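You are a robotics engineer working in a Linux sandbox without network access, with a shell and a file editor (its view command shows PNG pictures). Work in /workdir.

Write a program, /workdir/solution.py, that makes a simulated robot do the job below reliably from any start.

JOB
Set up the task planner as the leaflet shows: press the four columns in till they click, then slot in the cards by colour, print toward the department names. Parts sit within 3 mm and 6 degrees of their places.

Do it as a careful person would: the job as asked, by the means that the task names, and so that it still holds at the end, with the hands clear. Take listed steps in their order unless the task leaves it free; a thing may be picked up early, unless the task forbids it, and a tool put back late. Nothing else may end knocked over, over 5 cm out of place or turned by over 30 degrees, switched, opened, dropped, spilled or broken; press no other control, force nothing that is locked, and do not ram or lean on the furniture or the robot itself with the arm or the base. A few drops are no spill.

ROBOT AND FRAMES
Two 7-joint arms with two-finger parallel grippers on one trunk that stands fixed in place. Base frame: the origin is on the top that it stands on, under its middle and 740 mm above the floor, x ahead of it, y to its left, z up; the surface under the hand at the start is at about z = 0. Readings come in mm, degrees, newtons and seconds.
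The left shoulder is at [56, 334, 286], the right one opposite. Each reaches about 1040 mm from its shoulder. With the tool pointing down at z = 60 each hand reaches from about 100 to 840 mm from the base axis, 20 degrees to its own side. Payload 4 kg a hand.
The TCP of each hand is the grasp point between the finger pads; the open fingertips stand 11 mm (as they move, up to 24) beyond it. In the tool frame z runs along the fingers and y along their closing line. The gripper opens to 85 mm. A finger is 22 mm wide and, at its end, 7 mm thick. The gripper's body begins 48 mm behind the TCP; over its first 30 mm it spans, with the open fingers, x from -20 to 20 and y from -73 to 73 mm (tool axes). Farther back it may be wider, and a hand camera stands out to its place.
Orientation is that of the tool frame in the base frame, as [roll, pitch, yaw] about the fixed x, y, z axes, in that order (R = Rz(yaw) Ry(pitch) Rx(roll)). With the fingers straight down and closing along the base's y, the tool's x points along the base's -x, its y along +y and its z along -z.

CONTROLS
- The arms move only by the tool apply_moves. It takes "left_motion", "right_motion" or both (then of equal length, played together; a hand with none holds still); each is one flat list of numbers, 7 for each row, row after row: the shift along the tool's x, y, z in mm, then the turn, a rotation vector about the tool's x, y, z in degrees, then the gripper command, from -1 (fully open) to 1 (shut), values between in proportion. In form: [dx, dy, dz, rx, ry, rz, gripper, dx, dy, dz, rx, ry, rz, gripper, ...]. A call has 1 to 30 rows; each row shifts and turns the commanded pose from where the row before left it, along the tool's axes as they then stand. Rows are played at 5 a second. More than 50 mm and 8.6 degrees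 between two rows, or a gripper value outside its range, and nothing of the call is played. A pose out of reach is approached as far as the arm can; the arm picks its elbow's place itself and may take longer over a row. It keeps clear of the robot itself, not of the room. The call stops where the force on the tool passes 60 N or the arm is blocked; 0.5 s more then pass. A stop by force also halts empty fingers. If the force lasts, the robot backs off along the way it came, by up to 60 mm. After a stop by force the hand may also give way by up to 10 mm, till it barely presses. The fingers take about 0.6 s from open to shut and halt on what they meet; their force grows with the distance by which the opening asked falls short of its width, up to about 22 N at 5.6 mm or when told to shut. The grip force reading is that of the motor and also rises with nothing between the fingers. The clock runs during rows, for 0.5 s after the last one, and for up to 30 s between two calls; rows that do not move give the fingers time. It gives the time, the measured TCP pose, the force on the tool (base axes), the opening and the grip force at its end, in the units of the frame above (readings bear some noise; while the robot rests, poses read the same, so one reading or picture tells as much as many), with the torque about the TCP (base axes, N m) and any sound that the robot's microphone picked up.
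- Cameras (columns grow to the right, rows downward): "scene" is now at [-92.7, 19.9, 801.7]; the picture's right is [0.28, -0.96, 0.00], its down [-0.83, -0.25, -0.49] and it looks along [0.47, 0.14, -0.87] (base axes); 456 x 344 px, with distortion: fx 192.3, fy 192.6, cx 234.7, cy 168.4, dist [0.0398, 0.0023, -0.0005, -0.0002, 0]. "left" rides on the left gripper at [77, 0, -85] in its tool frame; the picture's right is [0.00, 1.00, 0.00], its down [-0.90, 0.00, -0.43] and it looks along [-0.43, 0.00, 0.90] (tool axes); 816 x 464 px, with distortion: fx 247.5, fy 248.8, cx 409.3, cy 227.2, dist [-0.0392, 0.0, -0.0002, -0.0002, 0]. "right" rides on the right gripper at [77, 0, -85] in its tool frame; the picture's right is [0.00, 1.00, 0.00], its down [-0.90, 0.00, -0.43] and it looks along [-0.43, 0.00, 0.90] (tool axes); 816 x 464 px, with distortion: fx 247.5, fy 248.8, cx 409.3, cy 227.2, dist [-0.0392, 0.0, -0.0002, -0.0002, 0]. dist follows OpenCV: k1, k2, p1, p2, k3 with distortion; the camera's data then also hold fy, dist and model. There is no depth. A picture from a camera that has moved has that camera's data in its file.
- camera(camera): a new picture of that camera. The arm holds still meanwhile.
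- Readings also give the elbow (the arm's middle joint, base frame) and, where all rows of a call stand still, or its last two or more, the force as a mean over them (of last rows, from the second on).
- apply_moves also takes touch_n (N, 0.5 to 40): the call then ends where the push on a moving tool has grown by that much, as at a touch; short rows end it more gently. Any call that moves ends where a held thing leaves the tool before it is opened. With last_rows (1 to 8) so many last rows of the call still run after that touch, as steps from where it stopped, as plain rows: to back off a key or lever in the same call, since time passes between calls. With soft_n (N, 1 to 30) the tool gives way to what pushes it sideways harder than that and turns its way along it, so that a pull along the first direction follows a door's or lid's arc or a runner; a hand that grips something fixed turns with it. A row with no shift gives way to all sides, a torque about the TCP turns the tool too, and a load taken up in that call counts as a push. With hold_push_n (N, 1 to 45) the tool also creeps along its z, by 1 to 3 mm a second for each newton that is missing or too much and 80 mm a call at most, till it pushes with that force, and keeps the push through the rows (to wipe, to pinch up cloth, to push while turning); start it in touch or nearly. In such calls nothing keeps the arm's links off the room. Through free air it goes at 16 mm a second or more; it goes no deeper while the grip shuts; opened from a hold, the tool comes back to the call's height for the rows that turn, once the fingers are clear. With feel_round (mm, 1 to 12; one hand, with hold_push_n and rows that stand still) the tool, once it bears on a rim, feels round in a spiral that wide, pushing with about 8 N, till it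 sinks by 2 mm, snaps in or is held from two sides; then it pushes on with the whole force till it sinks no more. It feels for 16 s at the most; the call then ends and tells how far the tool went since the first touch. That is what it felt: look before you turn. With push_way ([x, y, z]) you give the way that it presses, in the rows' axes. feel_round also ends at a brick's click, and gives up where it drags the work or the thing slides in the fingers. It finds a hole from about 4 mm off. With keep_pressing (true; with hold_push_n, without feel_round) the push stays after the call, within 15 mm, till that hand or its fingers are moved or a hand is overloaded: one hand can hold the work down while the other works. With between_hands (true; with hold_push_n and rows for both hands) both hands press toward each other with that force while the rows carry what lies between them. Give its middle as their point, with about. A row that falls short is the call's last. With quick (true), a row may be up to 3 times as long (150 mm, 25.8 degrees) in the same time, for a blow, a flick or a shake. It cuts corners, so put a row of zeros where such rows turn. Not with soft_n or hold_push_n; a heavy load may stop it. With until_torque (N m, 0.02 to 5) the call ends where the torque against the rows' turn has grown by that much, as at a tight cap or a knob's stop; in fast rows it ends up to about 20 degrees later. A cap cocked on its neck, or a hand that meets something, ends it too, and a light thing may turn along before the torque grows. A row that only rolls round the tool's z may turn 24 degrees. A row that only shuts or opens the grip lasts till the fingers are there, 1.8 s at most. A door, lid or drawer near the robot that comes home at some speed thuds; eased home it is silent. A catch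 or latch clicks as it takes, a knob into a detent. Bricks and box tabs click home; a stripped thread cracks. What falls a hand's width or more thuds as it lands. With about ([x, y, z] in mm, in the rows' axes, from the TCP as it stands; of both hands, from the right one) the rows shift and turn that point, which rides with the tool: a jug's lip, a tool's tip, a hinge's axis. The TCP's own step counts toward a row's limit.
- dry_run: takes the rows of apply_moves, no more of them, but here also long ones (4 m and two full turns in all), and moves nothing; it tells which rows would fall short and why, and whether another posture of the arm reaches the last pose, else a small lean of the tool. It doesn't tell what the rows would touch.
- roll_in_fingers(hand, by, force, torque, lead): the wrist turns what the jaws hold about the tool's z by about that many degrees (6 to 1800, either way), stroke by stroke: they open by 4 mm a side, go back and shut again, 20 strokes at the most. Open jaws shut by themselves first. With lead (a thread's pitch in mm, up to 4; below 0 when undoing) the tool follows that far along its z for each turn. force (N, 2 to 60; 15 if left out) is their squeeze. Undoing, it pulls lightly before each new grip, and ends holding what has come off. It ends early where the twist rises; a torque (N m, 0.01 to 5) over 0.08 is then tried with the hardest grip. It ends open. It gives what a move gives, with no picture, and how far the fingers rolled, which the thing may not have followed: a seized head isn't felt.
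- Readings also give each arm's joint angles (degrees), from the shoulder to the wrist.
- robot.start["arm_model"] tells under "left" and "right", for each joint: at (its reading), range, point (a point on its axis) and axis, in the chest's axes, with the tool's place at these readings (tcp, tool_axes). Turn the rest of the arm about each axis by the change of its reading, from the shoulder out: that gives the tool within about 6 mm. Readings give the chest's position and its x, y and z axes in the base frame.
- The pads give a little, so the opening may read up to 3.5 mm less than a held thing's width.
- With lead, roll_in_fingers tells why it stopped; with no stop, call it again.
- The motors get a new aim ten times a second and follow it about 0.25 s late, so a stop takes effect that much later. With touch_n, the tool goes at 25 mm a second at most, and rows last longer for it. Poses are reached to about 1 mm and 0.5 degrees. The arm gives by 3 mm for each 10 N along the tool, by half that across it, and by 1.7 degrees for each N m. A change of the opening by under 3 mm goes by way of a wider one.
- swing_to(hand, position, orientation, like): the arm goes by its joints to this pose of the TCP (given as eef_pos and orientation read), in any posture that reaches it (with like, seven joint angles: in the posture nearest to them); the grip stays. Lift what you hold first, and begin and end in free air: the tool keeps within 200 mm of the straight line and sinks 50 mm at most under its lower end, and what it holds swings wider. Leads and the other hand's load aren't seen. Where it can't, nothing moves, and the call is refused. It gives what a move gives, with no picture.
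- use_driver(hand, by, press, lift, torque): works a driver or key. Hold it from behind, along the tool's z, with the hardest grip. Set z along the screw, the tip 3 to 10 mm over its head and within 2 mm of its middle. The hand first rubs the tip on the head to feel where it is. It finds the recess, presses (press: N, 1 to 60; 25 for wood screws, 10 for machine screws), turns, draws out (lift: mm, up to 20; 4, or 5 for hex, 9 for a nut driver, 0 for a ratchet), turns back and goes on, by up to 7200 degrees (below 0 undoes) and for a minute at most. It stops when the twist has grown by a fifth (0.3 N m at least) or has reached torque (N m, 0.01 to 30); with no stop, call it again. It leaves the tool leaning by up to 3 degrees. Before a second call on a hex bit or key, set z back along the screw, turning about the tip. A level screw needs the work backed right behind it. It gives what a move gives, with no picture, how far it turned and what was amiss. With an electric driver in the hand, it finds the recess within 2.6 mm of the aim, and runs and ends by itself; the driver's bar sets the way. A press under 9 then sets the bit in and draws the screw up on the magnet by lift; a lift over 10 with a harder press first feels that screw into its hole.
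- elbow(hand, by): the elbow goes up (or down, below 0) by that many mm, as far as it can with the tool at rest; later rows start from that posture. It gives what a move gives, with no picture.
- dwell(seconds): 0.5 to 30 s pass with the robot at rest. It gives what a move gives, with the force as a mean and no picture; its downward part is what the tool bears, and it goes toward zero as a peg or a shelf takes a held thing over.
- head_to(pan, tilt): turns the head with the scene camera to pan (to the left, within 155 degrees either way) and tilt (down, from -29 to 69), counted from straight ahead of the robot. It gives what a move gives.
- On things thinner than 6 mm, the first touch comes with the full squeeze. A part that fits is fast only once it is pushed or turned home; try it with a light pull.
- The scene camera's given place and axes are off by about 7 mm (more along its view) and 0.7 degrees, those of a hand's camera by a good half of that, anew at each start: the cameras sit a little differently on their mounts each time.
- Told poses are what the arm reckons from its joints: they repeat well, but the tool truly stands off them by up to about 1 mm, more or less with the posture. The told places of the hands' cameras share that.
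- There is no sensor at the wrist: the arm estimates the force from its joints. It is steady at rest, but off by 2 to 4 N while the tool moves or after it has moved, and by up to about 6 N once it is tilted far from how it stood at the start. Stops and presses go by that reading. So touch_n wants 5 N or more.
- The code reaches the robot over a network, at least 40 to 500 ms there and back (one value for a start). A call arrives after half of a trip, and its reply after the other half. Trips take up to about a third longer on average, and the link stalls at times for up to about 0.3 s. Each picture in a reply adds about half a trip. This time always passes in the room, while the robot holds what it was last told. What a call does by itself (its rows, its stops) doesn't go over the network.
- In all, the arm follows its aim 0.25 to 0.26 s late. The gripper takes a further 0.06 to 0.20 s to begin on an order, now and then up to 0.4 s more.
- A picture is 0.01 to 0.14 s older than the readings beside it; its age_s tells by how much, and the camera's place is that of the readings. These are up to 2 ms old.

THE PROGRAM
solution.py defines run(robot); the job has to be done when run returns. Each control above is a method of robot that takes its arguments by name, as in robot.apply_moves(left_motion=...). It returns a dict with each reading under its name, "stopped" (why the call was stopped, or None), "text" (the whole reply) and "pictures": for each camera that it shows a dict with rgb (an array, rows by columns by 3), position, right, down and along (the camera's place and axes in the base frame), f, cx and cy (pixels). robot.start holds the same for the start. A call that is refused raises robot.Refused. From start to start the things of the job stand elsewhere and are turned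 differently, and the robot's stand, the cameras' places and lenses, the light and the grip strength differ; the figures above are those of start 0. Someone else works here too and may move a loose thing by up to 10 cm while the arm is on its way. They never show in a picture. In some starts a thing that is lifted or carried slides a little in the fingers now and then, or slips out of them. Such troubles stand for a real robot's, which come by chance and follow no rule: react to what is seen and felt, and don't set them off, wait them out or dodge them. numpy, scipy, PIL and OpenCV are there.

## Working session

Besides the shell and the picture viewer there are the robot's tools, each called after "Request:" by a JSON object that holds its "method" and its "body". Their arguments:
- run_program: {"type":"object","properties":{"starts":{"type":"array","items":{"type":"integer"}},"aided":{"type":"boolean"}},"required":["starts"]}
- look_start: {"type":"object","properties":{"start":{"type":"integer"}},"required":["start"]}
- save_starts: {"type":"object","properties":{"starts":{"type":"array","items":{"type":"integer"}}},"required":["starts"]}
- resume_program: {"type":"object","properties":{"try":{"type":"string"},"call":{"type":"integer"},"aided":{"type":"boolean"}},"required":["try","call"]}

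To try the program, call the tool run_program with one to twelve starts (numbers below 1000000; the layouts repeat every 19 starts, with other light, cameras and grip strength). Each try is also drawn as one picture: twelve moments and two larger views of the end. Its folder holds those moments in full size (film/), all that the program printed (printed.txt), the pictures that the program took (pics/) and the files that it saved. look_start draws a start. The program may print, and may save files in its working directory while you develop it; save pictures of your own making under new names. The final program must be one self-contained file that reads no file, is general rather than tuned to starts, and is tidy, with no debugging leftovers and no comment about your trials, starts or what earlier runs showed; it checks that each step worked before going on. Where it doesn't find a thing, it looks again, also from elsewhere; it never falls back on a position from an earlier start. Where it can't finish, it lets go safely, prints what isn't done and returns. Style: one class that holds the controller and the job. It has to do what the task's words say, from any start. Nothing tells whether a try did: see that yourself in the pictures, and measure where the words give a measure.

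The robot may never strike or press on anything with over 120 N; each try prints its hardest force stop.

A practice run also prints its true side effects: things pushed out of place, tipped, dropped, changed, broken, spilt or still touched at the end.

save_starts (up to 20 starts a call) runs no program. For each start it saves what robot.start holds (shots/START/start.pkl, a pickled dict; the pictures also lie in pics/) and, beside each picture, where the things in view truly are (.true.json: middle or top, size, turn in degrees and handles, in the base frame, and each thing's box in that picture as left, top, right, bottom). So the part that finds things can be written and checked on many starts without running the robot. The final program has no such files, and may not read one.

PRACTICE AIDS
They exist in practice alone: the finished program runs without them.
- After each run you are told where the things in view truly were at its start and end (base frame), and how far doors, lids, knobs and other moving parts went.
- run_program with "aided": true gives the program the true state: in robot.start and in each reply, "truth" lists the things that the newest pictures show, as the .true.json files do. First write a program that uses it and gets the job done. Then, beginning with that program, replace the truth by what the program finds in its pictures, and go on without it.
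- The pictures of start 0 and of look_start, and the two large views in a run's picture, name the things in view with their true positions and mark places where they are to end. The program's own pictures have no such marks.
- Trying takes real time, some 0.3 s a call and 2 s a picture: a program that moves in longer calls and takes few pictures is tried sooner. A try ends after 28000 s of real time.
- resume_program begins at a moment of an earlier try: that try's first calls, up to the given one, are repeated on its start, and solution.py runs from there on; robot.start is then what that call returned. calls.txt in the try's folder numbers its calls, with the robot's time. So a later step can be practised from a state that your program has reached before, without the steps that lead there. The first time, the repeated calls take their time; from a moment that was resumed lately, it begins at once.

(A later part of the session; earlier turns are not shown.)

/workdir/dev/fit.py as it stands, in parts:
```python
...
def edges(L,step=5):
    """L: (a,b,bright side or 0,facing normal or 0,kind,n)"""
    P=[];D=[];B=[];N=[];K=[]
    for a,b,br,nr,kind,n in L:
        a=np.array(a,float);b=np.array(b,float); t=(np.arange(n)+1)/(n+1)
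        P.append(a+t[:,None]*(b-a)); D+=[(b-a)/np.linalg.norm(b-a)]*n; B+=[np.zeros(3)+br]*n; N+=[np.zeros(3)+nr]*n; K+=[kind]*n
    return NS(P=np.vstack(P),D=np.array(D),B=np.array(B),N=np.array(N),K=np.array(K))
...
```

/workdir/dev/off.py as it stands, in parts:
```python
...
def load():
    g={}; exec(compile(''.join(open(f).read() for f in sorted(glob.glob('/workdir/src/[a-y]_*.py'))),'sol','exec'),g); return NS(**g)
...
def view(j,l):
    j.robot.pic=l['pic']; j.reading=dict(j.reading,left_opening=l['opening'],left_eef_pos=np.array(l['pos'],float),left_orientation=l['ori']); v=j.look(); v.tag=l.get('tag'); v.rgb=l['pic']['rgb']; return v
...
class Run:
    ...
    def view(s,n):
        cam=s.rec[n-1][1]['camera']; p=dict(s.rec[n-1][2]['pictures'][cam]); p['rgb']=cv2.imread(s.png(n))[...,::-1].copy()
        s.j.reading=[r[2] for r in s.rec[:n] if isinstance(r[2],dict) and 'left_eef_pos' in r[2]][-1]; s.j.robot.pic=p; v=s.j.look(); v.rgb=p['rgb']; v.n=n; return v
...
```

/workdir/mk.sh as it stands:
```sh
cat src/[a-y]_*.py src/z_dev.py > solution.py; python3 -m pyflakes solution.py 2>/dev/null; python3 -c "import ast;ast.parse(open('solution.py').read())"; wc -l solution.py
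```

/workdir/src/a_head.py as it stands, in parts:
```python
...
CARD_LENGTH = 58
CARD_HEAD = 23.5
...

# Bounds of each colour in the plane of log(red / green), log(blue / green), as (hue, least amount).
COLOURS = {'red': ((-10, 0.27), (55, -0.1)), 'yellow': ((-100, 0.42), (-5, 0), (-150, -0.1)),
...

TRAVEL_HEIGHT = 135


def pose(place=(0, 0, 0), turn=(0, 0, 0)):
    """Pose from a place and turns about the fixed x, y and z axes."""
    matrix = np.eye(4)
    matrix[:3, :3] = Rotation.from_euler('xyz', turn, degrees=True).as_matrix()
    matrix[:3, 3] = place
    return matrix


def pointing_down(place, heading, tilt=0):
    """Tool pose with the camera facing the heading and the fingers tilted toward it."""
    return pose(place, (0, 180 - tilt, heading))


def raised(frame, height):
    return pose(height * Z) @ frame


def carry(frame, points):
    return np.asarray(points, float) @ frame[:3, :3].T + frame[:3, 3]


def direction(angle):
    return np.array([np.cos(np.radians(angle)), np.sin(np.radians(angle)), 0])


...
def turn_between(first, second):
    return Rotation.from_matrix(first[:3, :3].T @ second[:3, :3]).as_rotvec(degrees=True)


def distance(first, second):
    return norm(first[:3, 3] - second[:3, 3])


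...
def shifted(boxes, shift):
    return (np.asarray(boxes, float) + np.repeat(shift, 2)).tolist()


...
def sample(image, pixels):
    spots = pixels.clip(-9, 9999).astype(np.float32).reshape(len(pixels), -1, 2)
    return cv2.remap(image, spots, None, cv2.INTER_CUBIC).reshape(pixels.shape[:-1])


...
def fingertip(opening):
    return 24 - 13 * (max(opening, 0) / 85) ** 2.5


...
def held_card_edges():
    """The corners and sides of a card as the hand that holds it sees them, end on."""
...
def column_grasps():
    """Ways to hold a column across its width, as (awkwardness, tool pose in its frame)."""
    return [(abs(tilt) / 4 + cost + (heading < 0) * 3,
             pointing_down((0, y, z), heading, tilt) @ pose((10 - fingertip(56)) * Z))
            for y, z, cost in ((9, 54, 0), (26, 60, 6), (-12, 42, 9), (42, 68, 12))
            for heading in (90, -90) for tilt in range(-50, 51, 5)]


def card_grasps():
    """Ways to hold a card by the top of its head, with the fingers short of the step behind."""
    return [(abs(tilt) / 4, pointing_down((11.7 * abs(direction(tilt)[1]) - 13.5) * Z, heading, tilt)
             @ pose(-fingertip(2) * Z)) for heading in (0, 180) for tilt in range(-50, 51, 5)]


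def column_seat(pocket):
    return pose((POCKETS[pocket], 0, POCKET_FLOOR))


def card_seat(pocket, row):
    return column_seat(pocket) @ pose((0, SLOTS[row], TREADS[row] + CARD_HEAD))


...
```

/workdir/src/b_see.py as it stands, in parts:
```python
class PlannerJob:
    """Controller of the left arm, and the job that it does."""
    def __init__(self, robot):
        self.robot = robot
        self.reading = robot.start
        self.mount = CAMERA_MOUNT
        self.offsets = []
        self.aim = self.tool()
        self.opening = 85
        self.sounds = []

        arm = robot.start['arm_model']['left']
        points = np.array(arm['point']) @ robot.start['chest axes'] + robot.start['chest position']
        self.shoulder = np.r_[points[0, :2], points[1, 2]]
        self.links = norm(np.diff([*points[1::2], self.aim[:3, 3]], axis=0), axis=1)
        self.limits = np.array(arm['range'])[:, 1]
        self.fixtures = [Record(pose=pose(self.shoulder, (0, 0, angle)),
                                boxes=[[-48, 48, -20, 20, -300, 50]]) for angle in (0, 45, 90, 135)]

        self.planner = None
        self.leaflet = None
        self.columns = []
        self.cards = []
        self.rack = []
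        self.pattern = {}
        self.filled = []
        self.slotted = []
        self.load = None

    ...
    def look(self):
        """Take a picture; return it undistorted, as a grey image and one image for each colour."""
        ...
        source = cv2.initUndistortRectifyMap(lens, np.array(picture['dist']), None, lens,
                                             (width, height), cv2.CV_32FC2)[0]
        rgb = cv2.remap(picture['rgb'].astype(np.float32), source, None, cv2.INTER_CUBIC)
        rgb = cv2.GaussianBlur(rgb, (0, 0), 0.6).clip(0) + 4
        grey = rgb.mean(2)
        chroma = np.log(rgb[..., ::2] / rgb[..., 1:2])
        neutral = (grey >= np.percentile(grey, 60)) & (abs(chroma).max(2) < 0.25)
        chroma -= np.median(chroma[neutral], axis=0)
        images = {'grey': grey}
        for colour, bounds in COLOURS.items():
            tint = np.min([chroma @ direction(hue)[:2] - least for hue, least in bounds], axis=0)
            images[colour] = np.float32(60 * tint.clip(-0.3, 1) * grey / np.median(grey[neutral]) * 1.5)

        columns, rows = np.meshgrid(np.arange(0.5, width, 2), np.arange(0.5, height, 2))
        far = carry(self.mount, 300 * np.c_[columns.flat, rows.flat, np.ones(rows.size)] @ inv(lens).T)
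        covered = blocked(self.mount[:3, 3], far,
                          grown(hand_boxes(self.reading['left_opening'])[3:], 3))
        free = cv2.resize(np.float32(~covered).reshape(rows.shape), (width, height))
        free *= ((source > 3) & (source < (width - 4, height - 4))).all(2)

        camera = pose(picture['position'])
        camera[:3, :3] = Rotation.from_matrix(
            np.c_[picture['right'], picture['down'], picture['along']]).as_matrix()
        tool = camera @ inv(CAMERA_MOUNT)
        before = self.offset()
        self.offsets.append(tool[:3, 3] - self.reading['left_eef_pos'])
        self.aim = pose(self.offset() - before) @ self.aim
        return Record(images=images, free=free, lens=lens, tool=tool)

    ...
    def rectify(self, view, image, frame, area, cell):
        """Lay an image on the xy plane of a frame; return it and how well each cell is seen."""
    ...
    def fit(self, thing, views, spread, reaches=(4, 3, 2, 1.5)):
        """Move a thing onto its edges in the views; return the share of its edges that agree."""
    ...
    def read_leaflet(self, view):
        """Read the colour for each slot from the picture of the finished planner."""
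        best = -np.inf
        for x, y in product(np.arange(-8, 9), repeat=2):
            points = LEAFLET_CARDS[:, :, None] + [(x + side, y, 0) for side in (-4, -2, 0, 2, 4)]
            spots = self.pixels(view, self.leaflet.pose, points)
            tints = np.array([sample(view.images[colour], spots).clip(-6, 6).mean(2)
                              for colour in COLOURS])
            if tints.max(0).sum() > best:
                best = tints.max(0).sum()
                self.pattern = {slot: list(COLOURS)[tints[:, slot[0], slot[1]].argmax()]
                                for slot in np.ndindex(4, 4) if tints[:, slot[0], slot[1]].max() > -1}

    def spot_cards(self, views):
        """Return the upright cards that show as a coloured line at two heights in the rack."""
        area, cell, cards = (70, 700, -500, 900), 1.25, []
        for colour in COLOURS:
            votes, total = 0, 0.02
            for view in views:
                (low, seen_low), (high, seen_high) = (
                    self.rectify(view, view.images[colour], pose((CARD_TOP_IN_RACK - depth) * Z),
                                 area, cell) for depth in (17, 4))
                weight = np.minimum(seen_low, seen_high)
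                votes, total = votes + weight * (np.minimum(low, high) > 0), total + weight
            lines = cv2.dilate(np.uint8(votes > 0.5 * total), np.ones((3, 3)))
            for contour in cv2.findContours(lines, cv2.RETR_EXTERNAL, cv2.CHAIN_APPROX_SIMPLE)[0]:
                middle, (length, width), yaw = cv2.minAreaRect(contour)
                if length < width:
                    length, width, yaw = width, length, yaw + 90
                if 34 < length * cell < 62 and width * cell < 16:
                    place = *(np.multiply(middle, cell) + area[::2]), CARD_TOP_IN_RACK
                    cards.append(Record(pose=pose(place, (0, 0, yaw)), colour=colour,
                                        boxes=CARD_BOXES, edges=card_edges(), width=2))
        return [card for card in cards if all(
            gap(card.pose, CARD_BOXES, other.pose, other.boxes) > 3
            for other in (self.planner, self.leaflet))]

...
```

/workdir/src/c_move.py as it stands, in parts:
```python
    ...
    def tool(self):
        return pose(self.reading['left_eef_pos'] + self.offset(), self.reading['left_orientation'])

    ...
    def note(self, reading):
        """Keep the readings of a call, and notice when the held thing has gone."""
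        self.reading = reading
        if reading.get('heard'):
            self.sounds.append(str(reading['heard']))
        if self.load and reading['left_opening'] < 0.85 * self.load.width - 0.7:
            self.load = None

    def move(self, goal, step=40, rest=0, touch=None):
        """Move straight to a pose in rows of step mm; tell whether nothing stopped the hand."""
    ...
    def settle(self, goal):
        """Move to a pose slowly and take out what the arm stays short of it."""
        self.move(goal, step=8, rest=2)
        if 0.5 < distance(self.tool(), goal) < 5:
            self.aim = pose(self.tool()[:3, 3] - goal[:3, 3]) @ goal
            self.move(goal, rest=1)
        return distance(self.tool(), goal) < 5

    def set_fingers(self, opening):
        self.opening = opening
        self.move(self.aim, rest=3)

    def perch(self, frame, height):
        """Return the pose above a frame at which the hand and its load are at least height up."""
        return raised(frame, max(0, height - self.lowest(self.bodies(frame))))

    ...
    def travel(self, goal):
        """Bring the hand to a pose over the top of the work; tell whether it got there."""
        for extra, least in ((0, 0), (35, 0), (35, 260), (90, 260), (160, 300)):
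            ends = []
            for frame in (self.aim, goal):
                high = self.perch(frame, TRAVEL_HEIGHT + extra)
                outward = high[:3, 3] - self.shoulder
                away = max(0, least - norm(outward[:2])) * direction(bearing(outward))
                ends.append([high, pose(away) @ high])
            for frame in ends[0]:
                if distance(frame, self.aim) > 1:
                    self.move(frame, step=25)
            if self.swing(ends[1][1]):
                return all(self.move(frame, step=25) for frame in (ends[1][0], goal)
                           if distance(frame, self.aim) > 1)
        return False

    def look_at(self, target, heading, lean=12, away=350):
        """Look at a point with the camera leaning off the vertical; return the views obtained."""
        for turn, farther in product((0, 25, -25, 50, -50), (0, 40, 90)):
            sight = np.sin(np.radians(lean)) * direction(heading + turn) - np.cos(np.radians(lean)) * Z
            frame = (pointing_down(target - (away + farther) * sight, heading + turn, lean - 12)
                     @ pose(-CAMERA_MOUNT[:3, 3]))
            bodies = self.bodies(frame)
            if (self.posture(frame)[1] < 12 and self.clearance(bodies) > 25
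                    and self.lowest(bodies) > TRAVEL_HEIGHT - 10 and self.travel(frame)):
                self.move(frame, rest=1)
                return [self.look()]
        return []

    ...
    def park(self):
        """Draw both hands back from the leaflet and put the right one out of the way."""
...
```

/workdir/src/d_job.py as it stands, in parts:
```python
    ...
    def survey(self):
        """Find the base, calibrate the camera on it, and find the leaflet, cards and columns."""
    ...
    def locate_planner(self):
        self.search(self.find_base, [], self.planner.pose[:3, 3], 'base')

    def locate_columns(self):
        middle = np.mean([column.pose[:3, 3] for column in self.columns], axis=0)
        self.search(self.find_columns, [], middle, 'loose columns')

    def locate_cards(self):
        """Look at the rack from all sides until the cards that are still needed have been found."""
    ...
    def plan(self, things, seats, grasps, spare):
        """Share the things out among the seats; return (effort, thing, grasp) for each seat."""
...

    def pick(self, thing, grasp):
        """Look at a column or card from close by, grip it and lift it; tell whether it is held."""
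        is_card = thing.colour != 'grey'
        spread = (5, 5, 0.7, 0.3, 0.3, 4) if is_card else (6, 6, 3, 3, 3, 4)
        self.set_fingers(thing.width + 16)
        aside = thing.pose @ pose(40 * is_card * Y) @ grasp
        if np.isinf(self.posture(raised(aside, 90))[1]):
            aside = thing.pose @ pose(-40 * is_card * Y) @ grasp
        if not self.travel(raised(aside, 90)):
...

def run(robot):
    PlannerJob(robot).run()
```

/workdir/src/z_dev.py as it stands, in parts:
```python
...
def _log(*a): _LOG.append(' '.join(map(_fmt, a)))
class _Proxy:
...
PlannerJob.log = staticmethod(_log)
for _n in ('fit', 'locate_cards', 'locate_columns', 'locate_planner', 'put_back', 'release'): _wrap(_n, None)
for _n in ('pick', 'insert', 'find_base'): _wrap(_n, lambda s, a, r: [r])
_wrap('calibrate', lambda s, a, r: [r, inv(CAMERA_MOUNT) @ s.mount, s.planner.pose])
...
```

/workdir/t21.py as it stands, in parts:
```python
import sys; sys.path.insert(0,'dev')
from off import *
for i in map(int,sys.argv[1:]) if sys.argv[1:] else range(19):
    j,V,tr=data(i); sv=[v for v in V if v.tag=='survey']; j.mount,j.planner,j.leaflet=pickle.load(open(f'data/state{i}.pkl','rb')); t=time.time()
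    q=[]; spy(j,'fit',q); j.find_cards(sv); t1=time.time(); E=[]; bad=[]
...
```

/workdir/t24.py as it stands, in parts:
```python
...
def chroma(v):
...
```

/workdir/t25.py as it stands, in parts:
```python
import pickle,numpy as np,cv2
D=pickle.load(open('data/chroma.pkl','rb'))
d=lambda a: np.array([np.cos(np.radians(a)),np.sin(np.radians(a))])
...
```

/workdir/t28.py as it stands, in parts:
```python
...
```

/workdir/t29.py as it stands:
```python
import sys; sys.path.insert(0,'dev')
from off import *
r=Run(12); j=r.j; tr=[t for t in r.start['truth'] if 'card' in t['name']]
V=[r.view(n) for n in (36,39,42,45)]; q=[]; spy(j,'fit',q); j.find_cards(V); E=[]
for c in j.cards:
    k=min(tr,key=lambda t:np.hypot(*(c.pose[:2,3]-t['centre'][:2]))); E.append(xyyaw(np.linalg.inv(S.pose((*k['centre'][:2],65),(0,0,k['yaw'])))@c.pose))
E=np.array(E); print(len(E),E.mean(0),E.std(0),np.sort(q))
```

```bash
cd /workdir; python3 - <<'E'
p='src/a_head.py'; s=open(p).read()
a=s.index('# Bounds of each'); b=s.index('TRAVEL_HEIGHT')
s=s[:a]+'''# Each colour in the plane of log(red / green), log(blue / green): its least strength, its hue, and
# the inward normals of the borders that part it from the other colours.
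COLOURS = {'red': (0.27, -10, (45,)), 'yellow': (0.42, -100, (-15, -135)),
           'green': (0.19, -135, (-175, -70)), 'blue': (0.13, 155, (120,))}

'''+s[b:]
open(p,'w').write(s)
p='src/b_see.py'; s=open(p).read()
a=s.index("        images = {'grey': grey}"); b=s.index("        columns, rows = np.meshgrid")
s=s[:a]+'''        images, tints = {'grey': grey}, {}
        for colour, (least, hue, borders) in COLOURS.items():
            strength = np.min([chroma @ direction(hue)[:2],
                               *(3 * chroma @ direction(border)[:2] for border in borders)], axis=0)
            images[colour] = np.float32(90 * strength.clip(0) * grey / np.median(grey[neutral]))
            tints[colour] = np.float32(strength - least).clip(-0.3, 0.5)

'''+s[b:]
s=s.replace("Record(images=images, free","Record(images=images, tints=tints, free")
s=s.replace("""sample(view.images[colour], spots).clip(-6, 6).mean(2)""","""sample(view.tints[colour], spots).clip(-0.1, 0.1).mean(2)""").replace(".max() > -1}",".max() > -0.02}")
s=s.replace("self.rectify(view, view.images[colour], pose((CARD_TOP","self.rectify(view, view.tints[colour], pose((CARD_TOP")
open(p,'w').write(s)
import pickle,numpy as np
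D=pickle.load(open('data/chroma.pkl','rb')); d=lambda a: np.array([np.cos(np.radians(a)),np.sin(np.radians(a))])
COL={'red': (0.27, -10, (45,)), 'yellow': (0.42, -100, (-15, -135)),'green': (0.19, -135, (-175, -70)), 'blue': (0.13, 155, (120,))}
for k,(l,h,B) in COL.items(): print(k,{n:round(float((np.min([v@d(h)]+[3*v@d(b) for b in B],0)>l).mean()),3) for n,v in D.items()})
E
python3 t28.py 12 | cut -c1-100 | sed -n '1,14p;47,70p'; python3 t29.py;  NOCOL=1 timeout 500 python3 -u t21.py | cut -c1-130
```

```text
red {'red': 0.997, 'wood': 0.012, 'yellow': 0.0, 'blue': 0.0, 'green': 0.0, 'base': 0.0, 'grey': 0.0}
yellow {'red': 0.0, 'wood': 0.01, 'yellow': 0.979, 'blue': 0.0, 'green': 0.0, 'base': 0.0, 'grey': 0.0}
green {'red': 0.0, 'wood': 0.004, 'yellow': 0.0, 'blue': 0.0, 'green': 1.0, 'base': 0.0, 'grey': 0.0}
blue {'red': 0.0, 'wood': 0.004, 'yellow': 0.0, 'blue': 0.951, 'green': 0.0, 'base': 0.003, 'grey': 0.0}
218 r tilt 0.0 z 204 true [-0.8  -0.52 -0.27] 0 fit [-1.15 -0.31] 1.0
220 r tilt 0.0 z 174 true [-1.02 -0.57 -0.05] 0 fit [-1.02 -0.27] 1.0
241 y tilt 0.0 z 204 true [-2.28 -0.75 -0.03] 0 fit [-2.51 -0.28] 1.0
243 y tilt 0.0 z 174 true [-1.85 -0.68  0.05] 0 fit [-2.1  -0.24] 1.0
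265 b tilt 0.0 z 204 true [ 1.34 -0.79 -0.33] 1 fit [ 1.14 -0.31] 1.0
267 b tilt 0.0 z 174 true [ 0.82 -0.71 -0.78] 0 fit [ 0.89 -0.25] 1.0
401 g tilt 0.0 z 203 true [ 1.05 -0.28  0.03] 0 fit [ 0.52 -0.3 ] 1.0
403 g tilt 0.0 z 174 true [ 1.13 -0.17  0.33] 0 fit [ 0.23 -0.3 ] 1.0
426 r tilt 0.0 z 204 true [ 1.57 -0.7   0.97] 0 fit [ 0.54 -0.3 ] 1.0
428 r tilt 0.0 z 158 true [ 0.88 -0.85  0.18] 0 fit [ 0.57 -0.29] 1.0
453 r tilt 0.0 z 203 true [ 0.84 -0.78 -0.65] 0 fit [0.15 0.24] 1.0
455 r tilt 0.0 z 159 true [ 0.18 -0.63 -0.77] 0 fit [-0.28  0.23] 1.0
477 g tilt 0.0 z 203 true [ 0.66 -0.68 -0.79] 0 fit [ 0.32 -0.34] 1.0
479 g tilt 0.0 z 158 true [ 0.76 -0.7  -0.89] 0 fit [ 0.19 -0.27] 1.0
838 y tilt 0.0 z 204 true [ 2.96 -0.3   0.68] 0 fit [ 2.24 -0.28] 1.0
840 y tilt 0.0 z 145 true [ 3.03 -0.49  0.45] 0 fit [ 2.5 -0.3] 1.0
866 b tilt 0.0 z 204 true [ 1.06 -0.08 -0.07] 1 fit [0.27 0.22] 1.0
868 b tilt 0.0 z 145 true [ 0.78 -0.07 -0.15] 1 fit [0.85 0.24] 1.0
891 g tilt 0.0 z 204 true [-0.29 -0.14  0.78] 0 fit [-0.33  0.26] 1.0
893 g tilt 0.0 z 145 true [ 0.02 -0.89  0.72] 0 fit [-0.62  0.16] 1.0
914 g tilt 15.0 z 206 true [ 0.5  -1.09 -0.85] 0 fit [-0.47  0.29] 1.0
916 g tilt 15.0 z 147 true [ 0.67 -0.55 -0.72] 0 fit [0.05 0.26] 1.0
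937 b tilt 0.0 z 204 true [ 1.48 -0.77 -0.06] 0 fit [0.34 0.29] 1.0
939 b tilt 0.0 z 132 true [ 1.86 -0.82 -0.26] 0 fit [0.89 0.25] 1.0
961 y tilt 5.0 z 205 true [ 1.84 -0.71  0.77] 0 fit [1.09 0.13] 1.0
963 y tilt 5.0 z 132 true [ 2.03 -0.26  0.57] 0 fit [1.61 0.39] 1.0
987 r tilt 20.0 z 207 true [-0.73 -0.84 -0.51] 0 fit [-2.03  0.23] 1.0
989 r tilt 20.0 z 134 true [-0.83 -0.84 -0.82] 0 fit [-1.73  0.25] 1.0
[-0.15  0.46 -1.51] [0.69 0.37 2.47]
15 [ 0.36 -0.08  0.34  0.8 ] [0.4  0.67 0.2  0.46] [0.66 0.67 0.7  0.72 0.75 0.77 0.78 0.78 0.8  0.83 0.83 0.85 0.85 0.87 0.99]
0 15 15 [] flipped 15 [ 0.18  0.65 29.02] [0.89 0.96 0.02] 0.6 [0.54 0.71 0.77] 1.3
1 15 15 [] flipped 15 [ 0.66 -0.59 29.02] [0.99 0.79 0.02] 0.5 [0.58 0.72 0.73] 1.6
2 15 15 [] flipped 15 [-0.41  0.66 29.01] [0.89 0.71 0.02] 0.7 [0.74 0.82 0.85] 1.7
3 15 15 [] flipped 15 [ 0.84  0.59 29.01] [0.72 0.73 0.03] 0.5 [0.75 0.83 0.84] 1.3
4 16 15 [] flipped 15 [ 0.44 -0.38 29.02] [0.84 0.97 0.03] 0.7 [0.23 0.61 0.69] 2.0
5 15 15 [] flipped 15 [-1.6  -1.41 29.01] [0.93 0.71 0.03] 0.4 [0.65 0.68 0.76] 1.3
6 15 15 [] flipped 15 [-0.53 -0.77 29.01] [0.94 0.82 0.03] 0.7 [0.6  0.64 0.64] 1.3
7 15 15 [] flipped 15 [ 0.44  0.95 29.01] [0.83 0.77 0.02] 0.6 [0.74 0.77 0.81] 1.5
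8 15 15 [] flipped 15 [-0.45 -1.08 29.02] [1.03 0.7  0.02] 0.6 [0.78 0.81 0.81] 1.5
9 15 15 [] flipped 15 [ 0.68 -1.33 29.  ] [1.15 0.73 0.02] 0.5 [0.71 0.71 0.76] 1.3
10 15 15 [] flipped 15 [ 0.27  0.37 29.01] [0.94 0.74 0.02] 0.5 [0.77 0.79 0.85] 1.7
11 15 15 [] flipped 15 [-0.61 -0.06 29.01] [1.11 0.77 0.03] 0.5 [0.71 0.75 0.78] 1.8
12 15 10 [('yellow', array([ 316., -288.,   65.,   90.])), ('yellow', array([ 249., -288.,   65.,   90.])), ('green', array([ 382.
13 15 15 [] flipped 15 [-2.11  0.62 29.01] [0.59 0.6  0.02] 0.6 [0.48 0.51 0.59] 1.3
14 14 14 [] flipped 14 [ 1.38 -0.36 29.01] [0.96 0.79 0.03] 0.5 [0.64 0.67 0.79] 1.4
15 15 15 [] flipped 15 [ 1.18 -0.5  29.02] [0.63 0.78 0.04] 0.3 [0.65 0.78 0.79] 1.7
16 14 14 [] flipped 14 [-1.21  0.82 29.  ] [1.27 0.77 0.02] 0.5 [0.59 0.77 0.8 ] 1.3
17 14 14 [] flipped 14 [-1.11 -0.71 29.01] [0.94 0.88 0.03] 0.5 [0.65 0.7  0.76] 1.5
18 15 15 [] flipped 15 [ 0.19  0.76 29.01] [1.04 0.71 0.02] 0.5 [0.7  0.72 0.8 ] 1.6
```

```bash
cd /workdir; python3 - <<'E'
p='src/a_head.py'; s=open(p).read()
s=s.replace("TRAVEL_HEIGHT = 135","TRAVEL_HEIGHT = 135\nCARD_GRIP = 18.5")
s=s.replace("for y, z, cost in ((9, 54, 0), (26, 60, 6), (-12, 42, 9), (42, 68, 12))","for y, z, cost in ((13, 56, 0), (28, 60, 6), (-14, 42, 9), (43, 70, 12))")
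s=s.replace("pointing_down((0, y, z), heading, tilt) @ pose((10 - fingertip(56)) * Z))","pointing_down((0, y, z), heading, tilt) @ pose(-fingertip(56) * Z))")
s=s.replace('''    """Ways to hold a card by the top of its head, with the fingers short of the step behind."""
    return [(abs(tilt) / 4, pointing_down((11.7 * abs(direction(tilt)[1]) - 13.5) * Z, heading, tilt)
''','''    """Ways to hold a card by its head, with the lowest corner of the fingers CARD_GRIP down."""
    return [(abs(tilt) / 4, pointing_down((11 * abs(direction(tilt)[1]) - CARD_GRIP) * Z, heading, tilt)
''')
open(p,'w').write(s)

p='src/b_see.py'; s=open(p).read()
s=s.replace("        self.sounds = []\n","        self.clicks = 0\n")
open(p,'w').write(s)

p='src/c_move.py'; s=open(p).read()
s=s.replace('''        """Keep the readings of a call, and notice when the held thing has gone."""
        self.reading = reading
        if reading.get('heard'):
            self.sounds.append(str(reading['heard']))
        if self.load and reading['left_opening'] < 0.85 * self.load.width - 0.7:
            self.load = None
''','''        """Keep the readings of a call, count the catches that hold, and notice a lost load."""
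        self.reading = reading
        heard = str(reading.get('heard'))
        self.clicks += heard.count('snap') - heard.count('pop')
        if self.load and reading['left_opening'] < 0.85 * self.load.width - 0.7:
            self.load.pose, self.load = self.load.home, None
''')
s=s.replace('''        """Bring the hand to a pose over the top of the work; tell whether it got there."""
''','''        """Bring the hand to a pose over the top of the work; tell whether it got there."""
        if norm((goal - self.aim)[:2, 3]) < 12 and norm(turn_between(self.aim, goal)) < 10:
            return self.move(goal, step=20, rest=1)
''')
s=s.replace('''                return all(self.move(frame, step=25) for frame in (ends[1][0], goal)
                           if distance(frame, self.aim) > 1)
''','''                return ((distance(ends[1][0], self.aim) < 1 or self.move(ends[1][0], step=25))
                        and self.move(goal, step=25, rest=1))
''')
s=s.replace('''                self.move(frame, rest=1)
                return [self.look()]''','''                return [self.look()]''')
open(p,'w').write(s)

p='src/d_job.py'; s=open(p).read()
a=s.index("    def pick(self"); 
s=s[:a]+'''    def sight(self, thing, grasp):
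        """Bring the open hand over a column or card; tell whether it is seen there."""
        self.set_fingers(thing.width + 16)
        if thing.colour == 'grey':
            heights, spread = (90, 50), (6, 6, 3, 3, 3, 4)
        else:
            heights, spread = (36,), (0.2, 5, 0.1, 0.1, 0.1, 1)
        return all(self.travel(raised(thing.pose @ grasp, height))
                   and self.fit(thing, [self.look()], spread, (7, 4, 3, 2)) > 0.55
                   for height in heights)

    def pick(self, thing, grasp):
        """Grip a thing that the hand stands over and lift it; tell whether it is held."""
        goal = thing.pose @ grasp
        self.settle(raised(goal, 45 if thing.colour == 'grey' else 25))
        if self.move(goal, step=4, touch=8):
            self.set_fingers(0)
            if -0.06 * thing.width - 0.9 < self.reading['left_opening'] - thing.width < 2:
                thing.in_hand, thing.home, self.load = inv(grasp), thing.pose, thing
            else:
                self.set_fingers(thing.width + 16)
        self.move(raised(goal, 50), step=8)
        return self.load is not None

    def look_holding(self):
        """Take a picture, and find in it how the load now sits in the hand."""
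        view, load = self.look(), self.load
        load.pose = view.tool @ load.in_hand
        if load.colour == 'grey':
            share = self.fit(load, [view], (1, 4, 4, 4, 0.7, 0.7), (9, 6, 4, 3, 2, 1.5))
        else:
            edges, load.edges = load.edges, held_card_edges()
            share = self.fit(load, [view], (5, 1, 0.01, 0.01, 0.01, 0.01), (10, 5, 3, 2))
            load.edges = edges
        if share > 0.6:
            load.in_hand = inv(view.tool) @ load.pose
        load.pose = view.tool @ load.in_hand
        return view

    def over(self, seat, height):
        """Tool pose that holds the load at a height above a seat of the planner."""
        return raised(self.planner.pose @ seat @ inv(self.load.in_hand), height)

    def planner_in_place(self, view):
        """Correct the place of the planner from a view, or else look for it afresh."""
        if self.fit(self.planner, [view], (5, 5, 1, 0.1, 0.1, 2), (6, 4, 2, 1.5)) > 0.6:
            return True
        self.locate_planner()
        return False

    def line_up(self, seat, height):
        """Bring the load to a height above a seat, looking on the way; tell whether it is there."""
        if distance(self.aim, self.over(seat, height)) > 12:
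            if not (self.travel(self.perch(self.over(seat, height), TRAVEL_HEIGHT)) and self.load
                    and self.planner_in_place(self.look_holding())):
                return False
            if not self.move(self.over(seat, height), step=5, rest=2, touch=8):
                self.move(raised(self.aim, 12), step=6, rest=2)
        return bool(self.load) and self.planner_in_place(self.look_holding())

    def insert(self, seat, rim, end, force):
        """Lower the load into a seat, from above its rim to an end; tell whether it went in."""
        for nudge in (0 * X, 0 * X, 1.5 * X, -1.5 * X, 1.2 * Y, -1.2 * Y):
            if self.load and self.line_up(seat, rim + 15):
                clicks, floor = self.clicks, self.over(seat, 0)[2, 3]
                start, goal = (self.over(seat @ pose(nudge), height) for height in (rim + 9, end))
                self.settle(start)
                self.move(goal, step=1.5, touch=force)
                self.log('short', round(self.tool()[2, 3] - floor, 1), self.clicks)
                if self.load and (self.tool()[2, 3] - floor < 0.7 * rim - 2 or self.clicks > clicks):
                    return True
                self.move(raised(start, 6), step=6, rest=2)
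        return False

    def release(self, spare, aside=(0, 0, 0)):
        """Open the fingers just clear of the load and draw them away upward."""
        self.opening, self.load = self.load.width + spare, None
        self.move(pose(aside) @ self.aim, rest=3)
        self.move(raised(self.aim, 30), step=8)

    def put_back(self):
        """Set the load down where it came from."""
        home = self.load.home @ inv(self.load.in_hand)
        if self.travel(raised(home, 50)) and self.load:
            self.settle(raised(home, 45))
            self.move(raised(home, -10), step=2, touch=6)
        if self.load:
            self.load.pose = self.load.home
            self.release(8)

    def press(self, top, grasp, force):
        """Push down with the shut fingers on a spot of the planner; tell how high it stands."""
        spot = raised(self.planner.pose @ top @ pose(-3 * Y) @ grasp, CARD_GRIP)
        self.opening = 0
        if not self.travel(raised(spot, 28)):
            return np.inf
        touched = not self.move(raised(spot, -10), step=2, touch=force)
        height = self.tool()[2, 3] - spot[2, 3]
        self.log('pressed', round(height, 1), touched, self.clicks)
        self.move(raised(spot, 40), step=10)
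        return height if touched else -np.inf

    def press_at(self, top, force):
        """Go to a spot of the planner, make sure of its place and press on it."""
        grasp = min(card_grasps(), key=lambda way: way[0] + self.effort(
            raised(self.planner.pose @ top @ way[1], CARD_GRIP + 5), 0, 1))[1]
        self.set_fingers(0)
        for _ in range(3):
            if (self.travel(self.perch(self.planner.pose @ top @ grasp, TRAVEL_HEIGHT + 10))
                    and self.planner_in_place(self.look())):
                return self.press(top, grasp, force)
        return np.inf

    def add_to_planner(self, thing, seat):
        self.planner.boxes += shifted(thing.boxes, seat[:3, 3])
        if thing.colour == 'grey':
            self.planner.edges = np.vstack([self.planner.edges, np.c_[carry(seat, thing.edges[:, :3]),
                                                                      thing.edges[:, 3:]]])
        self.columns = [column for column in self.columns if column is not thing]
        self.cards = [card for card in self.cards if card is not thing]

    # ---------------------------------------------------------------- the job

    def next_column(self):
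        """Choose the pocket to fill next, the hardest first, with its column and grasp."""
        pockets = [pocket for pocket in range(4) if pocket not in self.filled]
        plans = self.plan(self.columns, [column_seat(pocket) for pocket in pockets],
                          column_grasps(), 4)
        options = [(effort + 4 * any(abs(pocket - other) == 1 for other in self.filled),
                    pocket, column, grasp)
                   for pocket, (effort, column, grasp) in zip(pockets, plans) if np.isfinite(effort)]
        if not options:
            raise RuntimeError('no way to grip a column and reach its pocket')
        return max(options, key=lambda option: option[0])[1:]

    def set_column(self):
        for _ in range(8):
            pocket, column, grasp = self.next_column()
            seat = column_seat(pocket)
            self.log('column', pocket, column.pose, grasp)
            if not self.sight(column, grasp):
                self.locate_columns()
            elif self.pick(column, grasp) and self.insert(seat, 8, -10, 14):
                away = (pocket - 1 in self.filled) - (pocket + 1 in self.filled)
                self.release(3.6, 0.8 * away * self.planner.pose[:3, 0])
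                self.add_to_planner(column, seat)
                self.filled.append(pocket)
                return
            elif self.load:
                self.put_back()
        raise RuntimeError('a column would not go in')

    def latch_columns(self):
        """Press on the columns in turn, as long as not all of them have been heard to hold."""
        for pocket in self.filled * 2:
            if self.clicks < len(self.filled):
                top = raised(card_seat(pocket, 3), 0 if (pocket, 3) in self.slotted else -CARD_HEAD)
                self.press_at(top, 14)
        self.clicks = len(self.filled)

    def next_card(self, slot):
        """Choose the card for a slot so that the others of its colour can be placed too."""
        colour = self.pattern[slot]
        slots = [other for other in self.pattern
                 if self.pattern[other] == colour and other not in self.slotted]
        cards = [card for card in self.cards if card.colour == colour]
        if not cards:
            return np.inf, None, None
        return self.plan(cards, [raised(card_seat(*other), 16) for other in slots], card_grasps(),
                         6)[slots.index(slot)]

    def set_card(self, slot):
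        """Bring a card's tongue into its slot, let it slide down and press it home."""
        seat = card_seat(*slot)
        for _ in range(8):
            effort, card, grasp = self.next_card(slot)
            self.log('card', slot, effort, card and card.pose, grasp)
            if np.isinf(effort) or not self.sight(card, grasp):
                self.locate_cards()
            elif self.pick(card, grasp) and self.insert(seat, CARD_LENGTH - CARD_HEAD, 18, 6):
                self.release(6)
                if abs(self.press(seat, grasp, 8)) < 4:
                    self.add_to_planner(card, seat)
                    self.slotted.append(slot)
                    return
            elif self.load:
                self.put_back()

    def assemble(self):
        while len(self.filled) < 4:
            self.set_column()
        for slot in sorted(self.pattern, key=lambda slot: (-slot[1], slot[0])):
            if slot not in self.slotted:
                self.latch_columns()
                self.set_card(slot)
        self.latch_columns()

    def work(self):
        self.park()
        self.survey()
        self.assemble()

    def run(self):
        try:
            self.work()
        except (RuntimeError, self.robot.Refused) as trouble:
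            print('Stopped:', trouble)
        if self.load:
            self.put_back()
        self.move(self.perch(self.aim, 220), step=25)
        print(f'{len(self.filled)} of 4 columns and {len(self.slotted)} of {len(self.pattern)} cards')


def run(robot):
    PlannerJob(robot).run()
'''
open(p,'w').write(s)

p='src/z_dev.py'; s=open(p).read()
s=s.replace("for _n in ('pick', 'insert', 'find_base')","for _n in ('sight', 'pick', 'insert', 'find_base')")
s=s.replace("'put_back', 'release')","'put_back', 'release', 'press_at')")
a=s.index("def run(robot)")
s=s[:a]+'''_STATES = {}
def _snap(name):
    f = getattr(PlannerJob, name)
    def g(self, *a):
        _STATES[self.robot.n] = _pk.dumps({k: v for k, v in vars(self).items() if k not in ('robot', 'reading')}); _log('STATE', self.robot.n)
        return f(self, *a)
    setattr(PlannerJob, name, g)
for _n in ('set_column', 'set_card'): _snap(_n)
_RESUME = None
def run(robot):
    t = _tm.time()
    if _RESUME:
        job = PlannerJob.__new__(PlannerJob); vars(job).update(_pk.loads(_RESUME)); job.robot = _Proxy(robot); job.reading = robot.start; job.work = job.assemble
    else: job = PlannerJob(_Proxy(robot))
    try: job.run()
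    except Exception: print(_tb.format_exc()[-900:])
    n = lambda k: sum(k in l for l in _LOG)
    print('real', round(_tm.time() - t), 'sim', job.reading['t'], 'calls', job.robot.n, {k: n(k) for k in ('snap', 'pop', 'thud', 'left the tool', 'sight False', 'pick False', 'insert False', 'short', 'locate_', 'press_at', 'REFUSED') if n(k)})
    open('log.txt', 'w').write('\\n'.join(_LOG) + '\\n'); _pk.dump((robot.start, _REC), open('rec.pkl', 'wb')); _pk.dump(_STATES, open('states.pkl', 'wb'))
'''
open(p,'w').write(s)
E
sh mk.sh; sed -i 's/column_grasps(), *4/column_grasps(),4/' t22.py; cat t22.py | head -30
```

```text
1144 solution.py
import sys; sys.path.insert(0,'dev')
from off import *
def gd(g):
    z=g[:3,2]; h=S.bearing(g[:,1])-90; return f"h{(round(h)+90)%360-90} t{np.degrees(np.arcsin(z@S.direction(h))):.0f}"
for i in map(int,sys.argv[1:]) if sys.argv[1:] else range(19):
    j=job(i); j.mount,j.planner,j.leaflet,j.columns,j.cards,j.rack=pickle.load(open(f'data/state2_{i}.pkl','rb')); t=time.time()
    tr=pickle.load(open(f'data/s{i}.pkl','rb'))['truth']
    j.cards=[NS(pose=S.pose((*c['centre'][:2],65),(0,0,c['yaw'])),colour=c['name'].split()[0],boxes=S.CARD_BOXES,width=2) for c in tr if 'card' in c['name']]
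    j.rack=[NS(pose=c.pose,boxes=[S.RACK_BOX]) for c in j.cards]
    j.pattern={(p,3-r):dict(r='red',y='yellow',b='blue',g='green')[c] for r,row in enumerate('rybg rrgy ybgg b-yr'.split()) for p,c in enumerate(row) if c!='-'}
    out=[]
    while j.columns:
        q=[]; f=j.plan; spy(j,'plan',q)
        try: p,c,g=j.next_column()
        except RuntimeError as e: out.append('FAIL %s'%[xyyaw(c.pose).round() for c in j.columns]); break
        finally: del j.plan
        e=[x[0] for x in q[0] if x[1] is c][0]
        out.append(f"p{p} r{np.hypot(*(c.pose[:2,3]-j.shoulder[:2])):.0f} {gd(g)} y{(g@[0,0,9.4,1])[1]:.0f} e{e:.0f}"); j.add_to_planner(c,S.column_seat(p)); j.filled.append(p)
    print(i,' | '.join(out),round(time.time()-t)); out=[]; t=time.time(); j.columns=[]
    for p in range(4):
        if p not in j.filled: j.planner.boxes+=S.shifted(S.COLUMN_BOXES,S.column_seat(p)[:3,3])
    for slot in sorted(j.pattern,key=lambda s:(-s[1],s[0])):
        e,c,g=j.next_card(slot)
        if np.isinf(e): out.append(f'FAIL{slot}'); continue
        out.append(f"{gd(g)} e{e:.0f}"); j.add_to_planner(c,S.card_seat(*slot)); j.slotted.append(slot)
    print('    ','|'.join(out),round(time.time()-t))
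```

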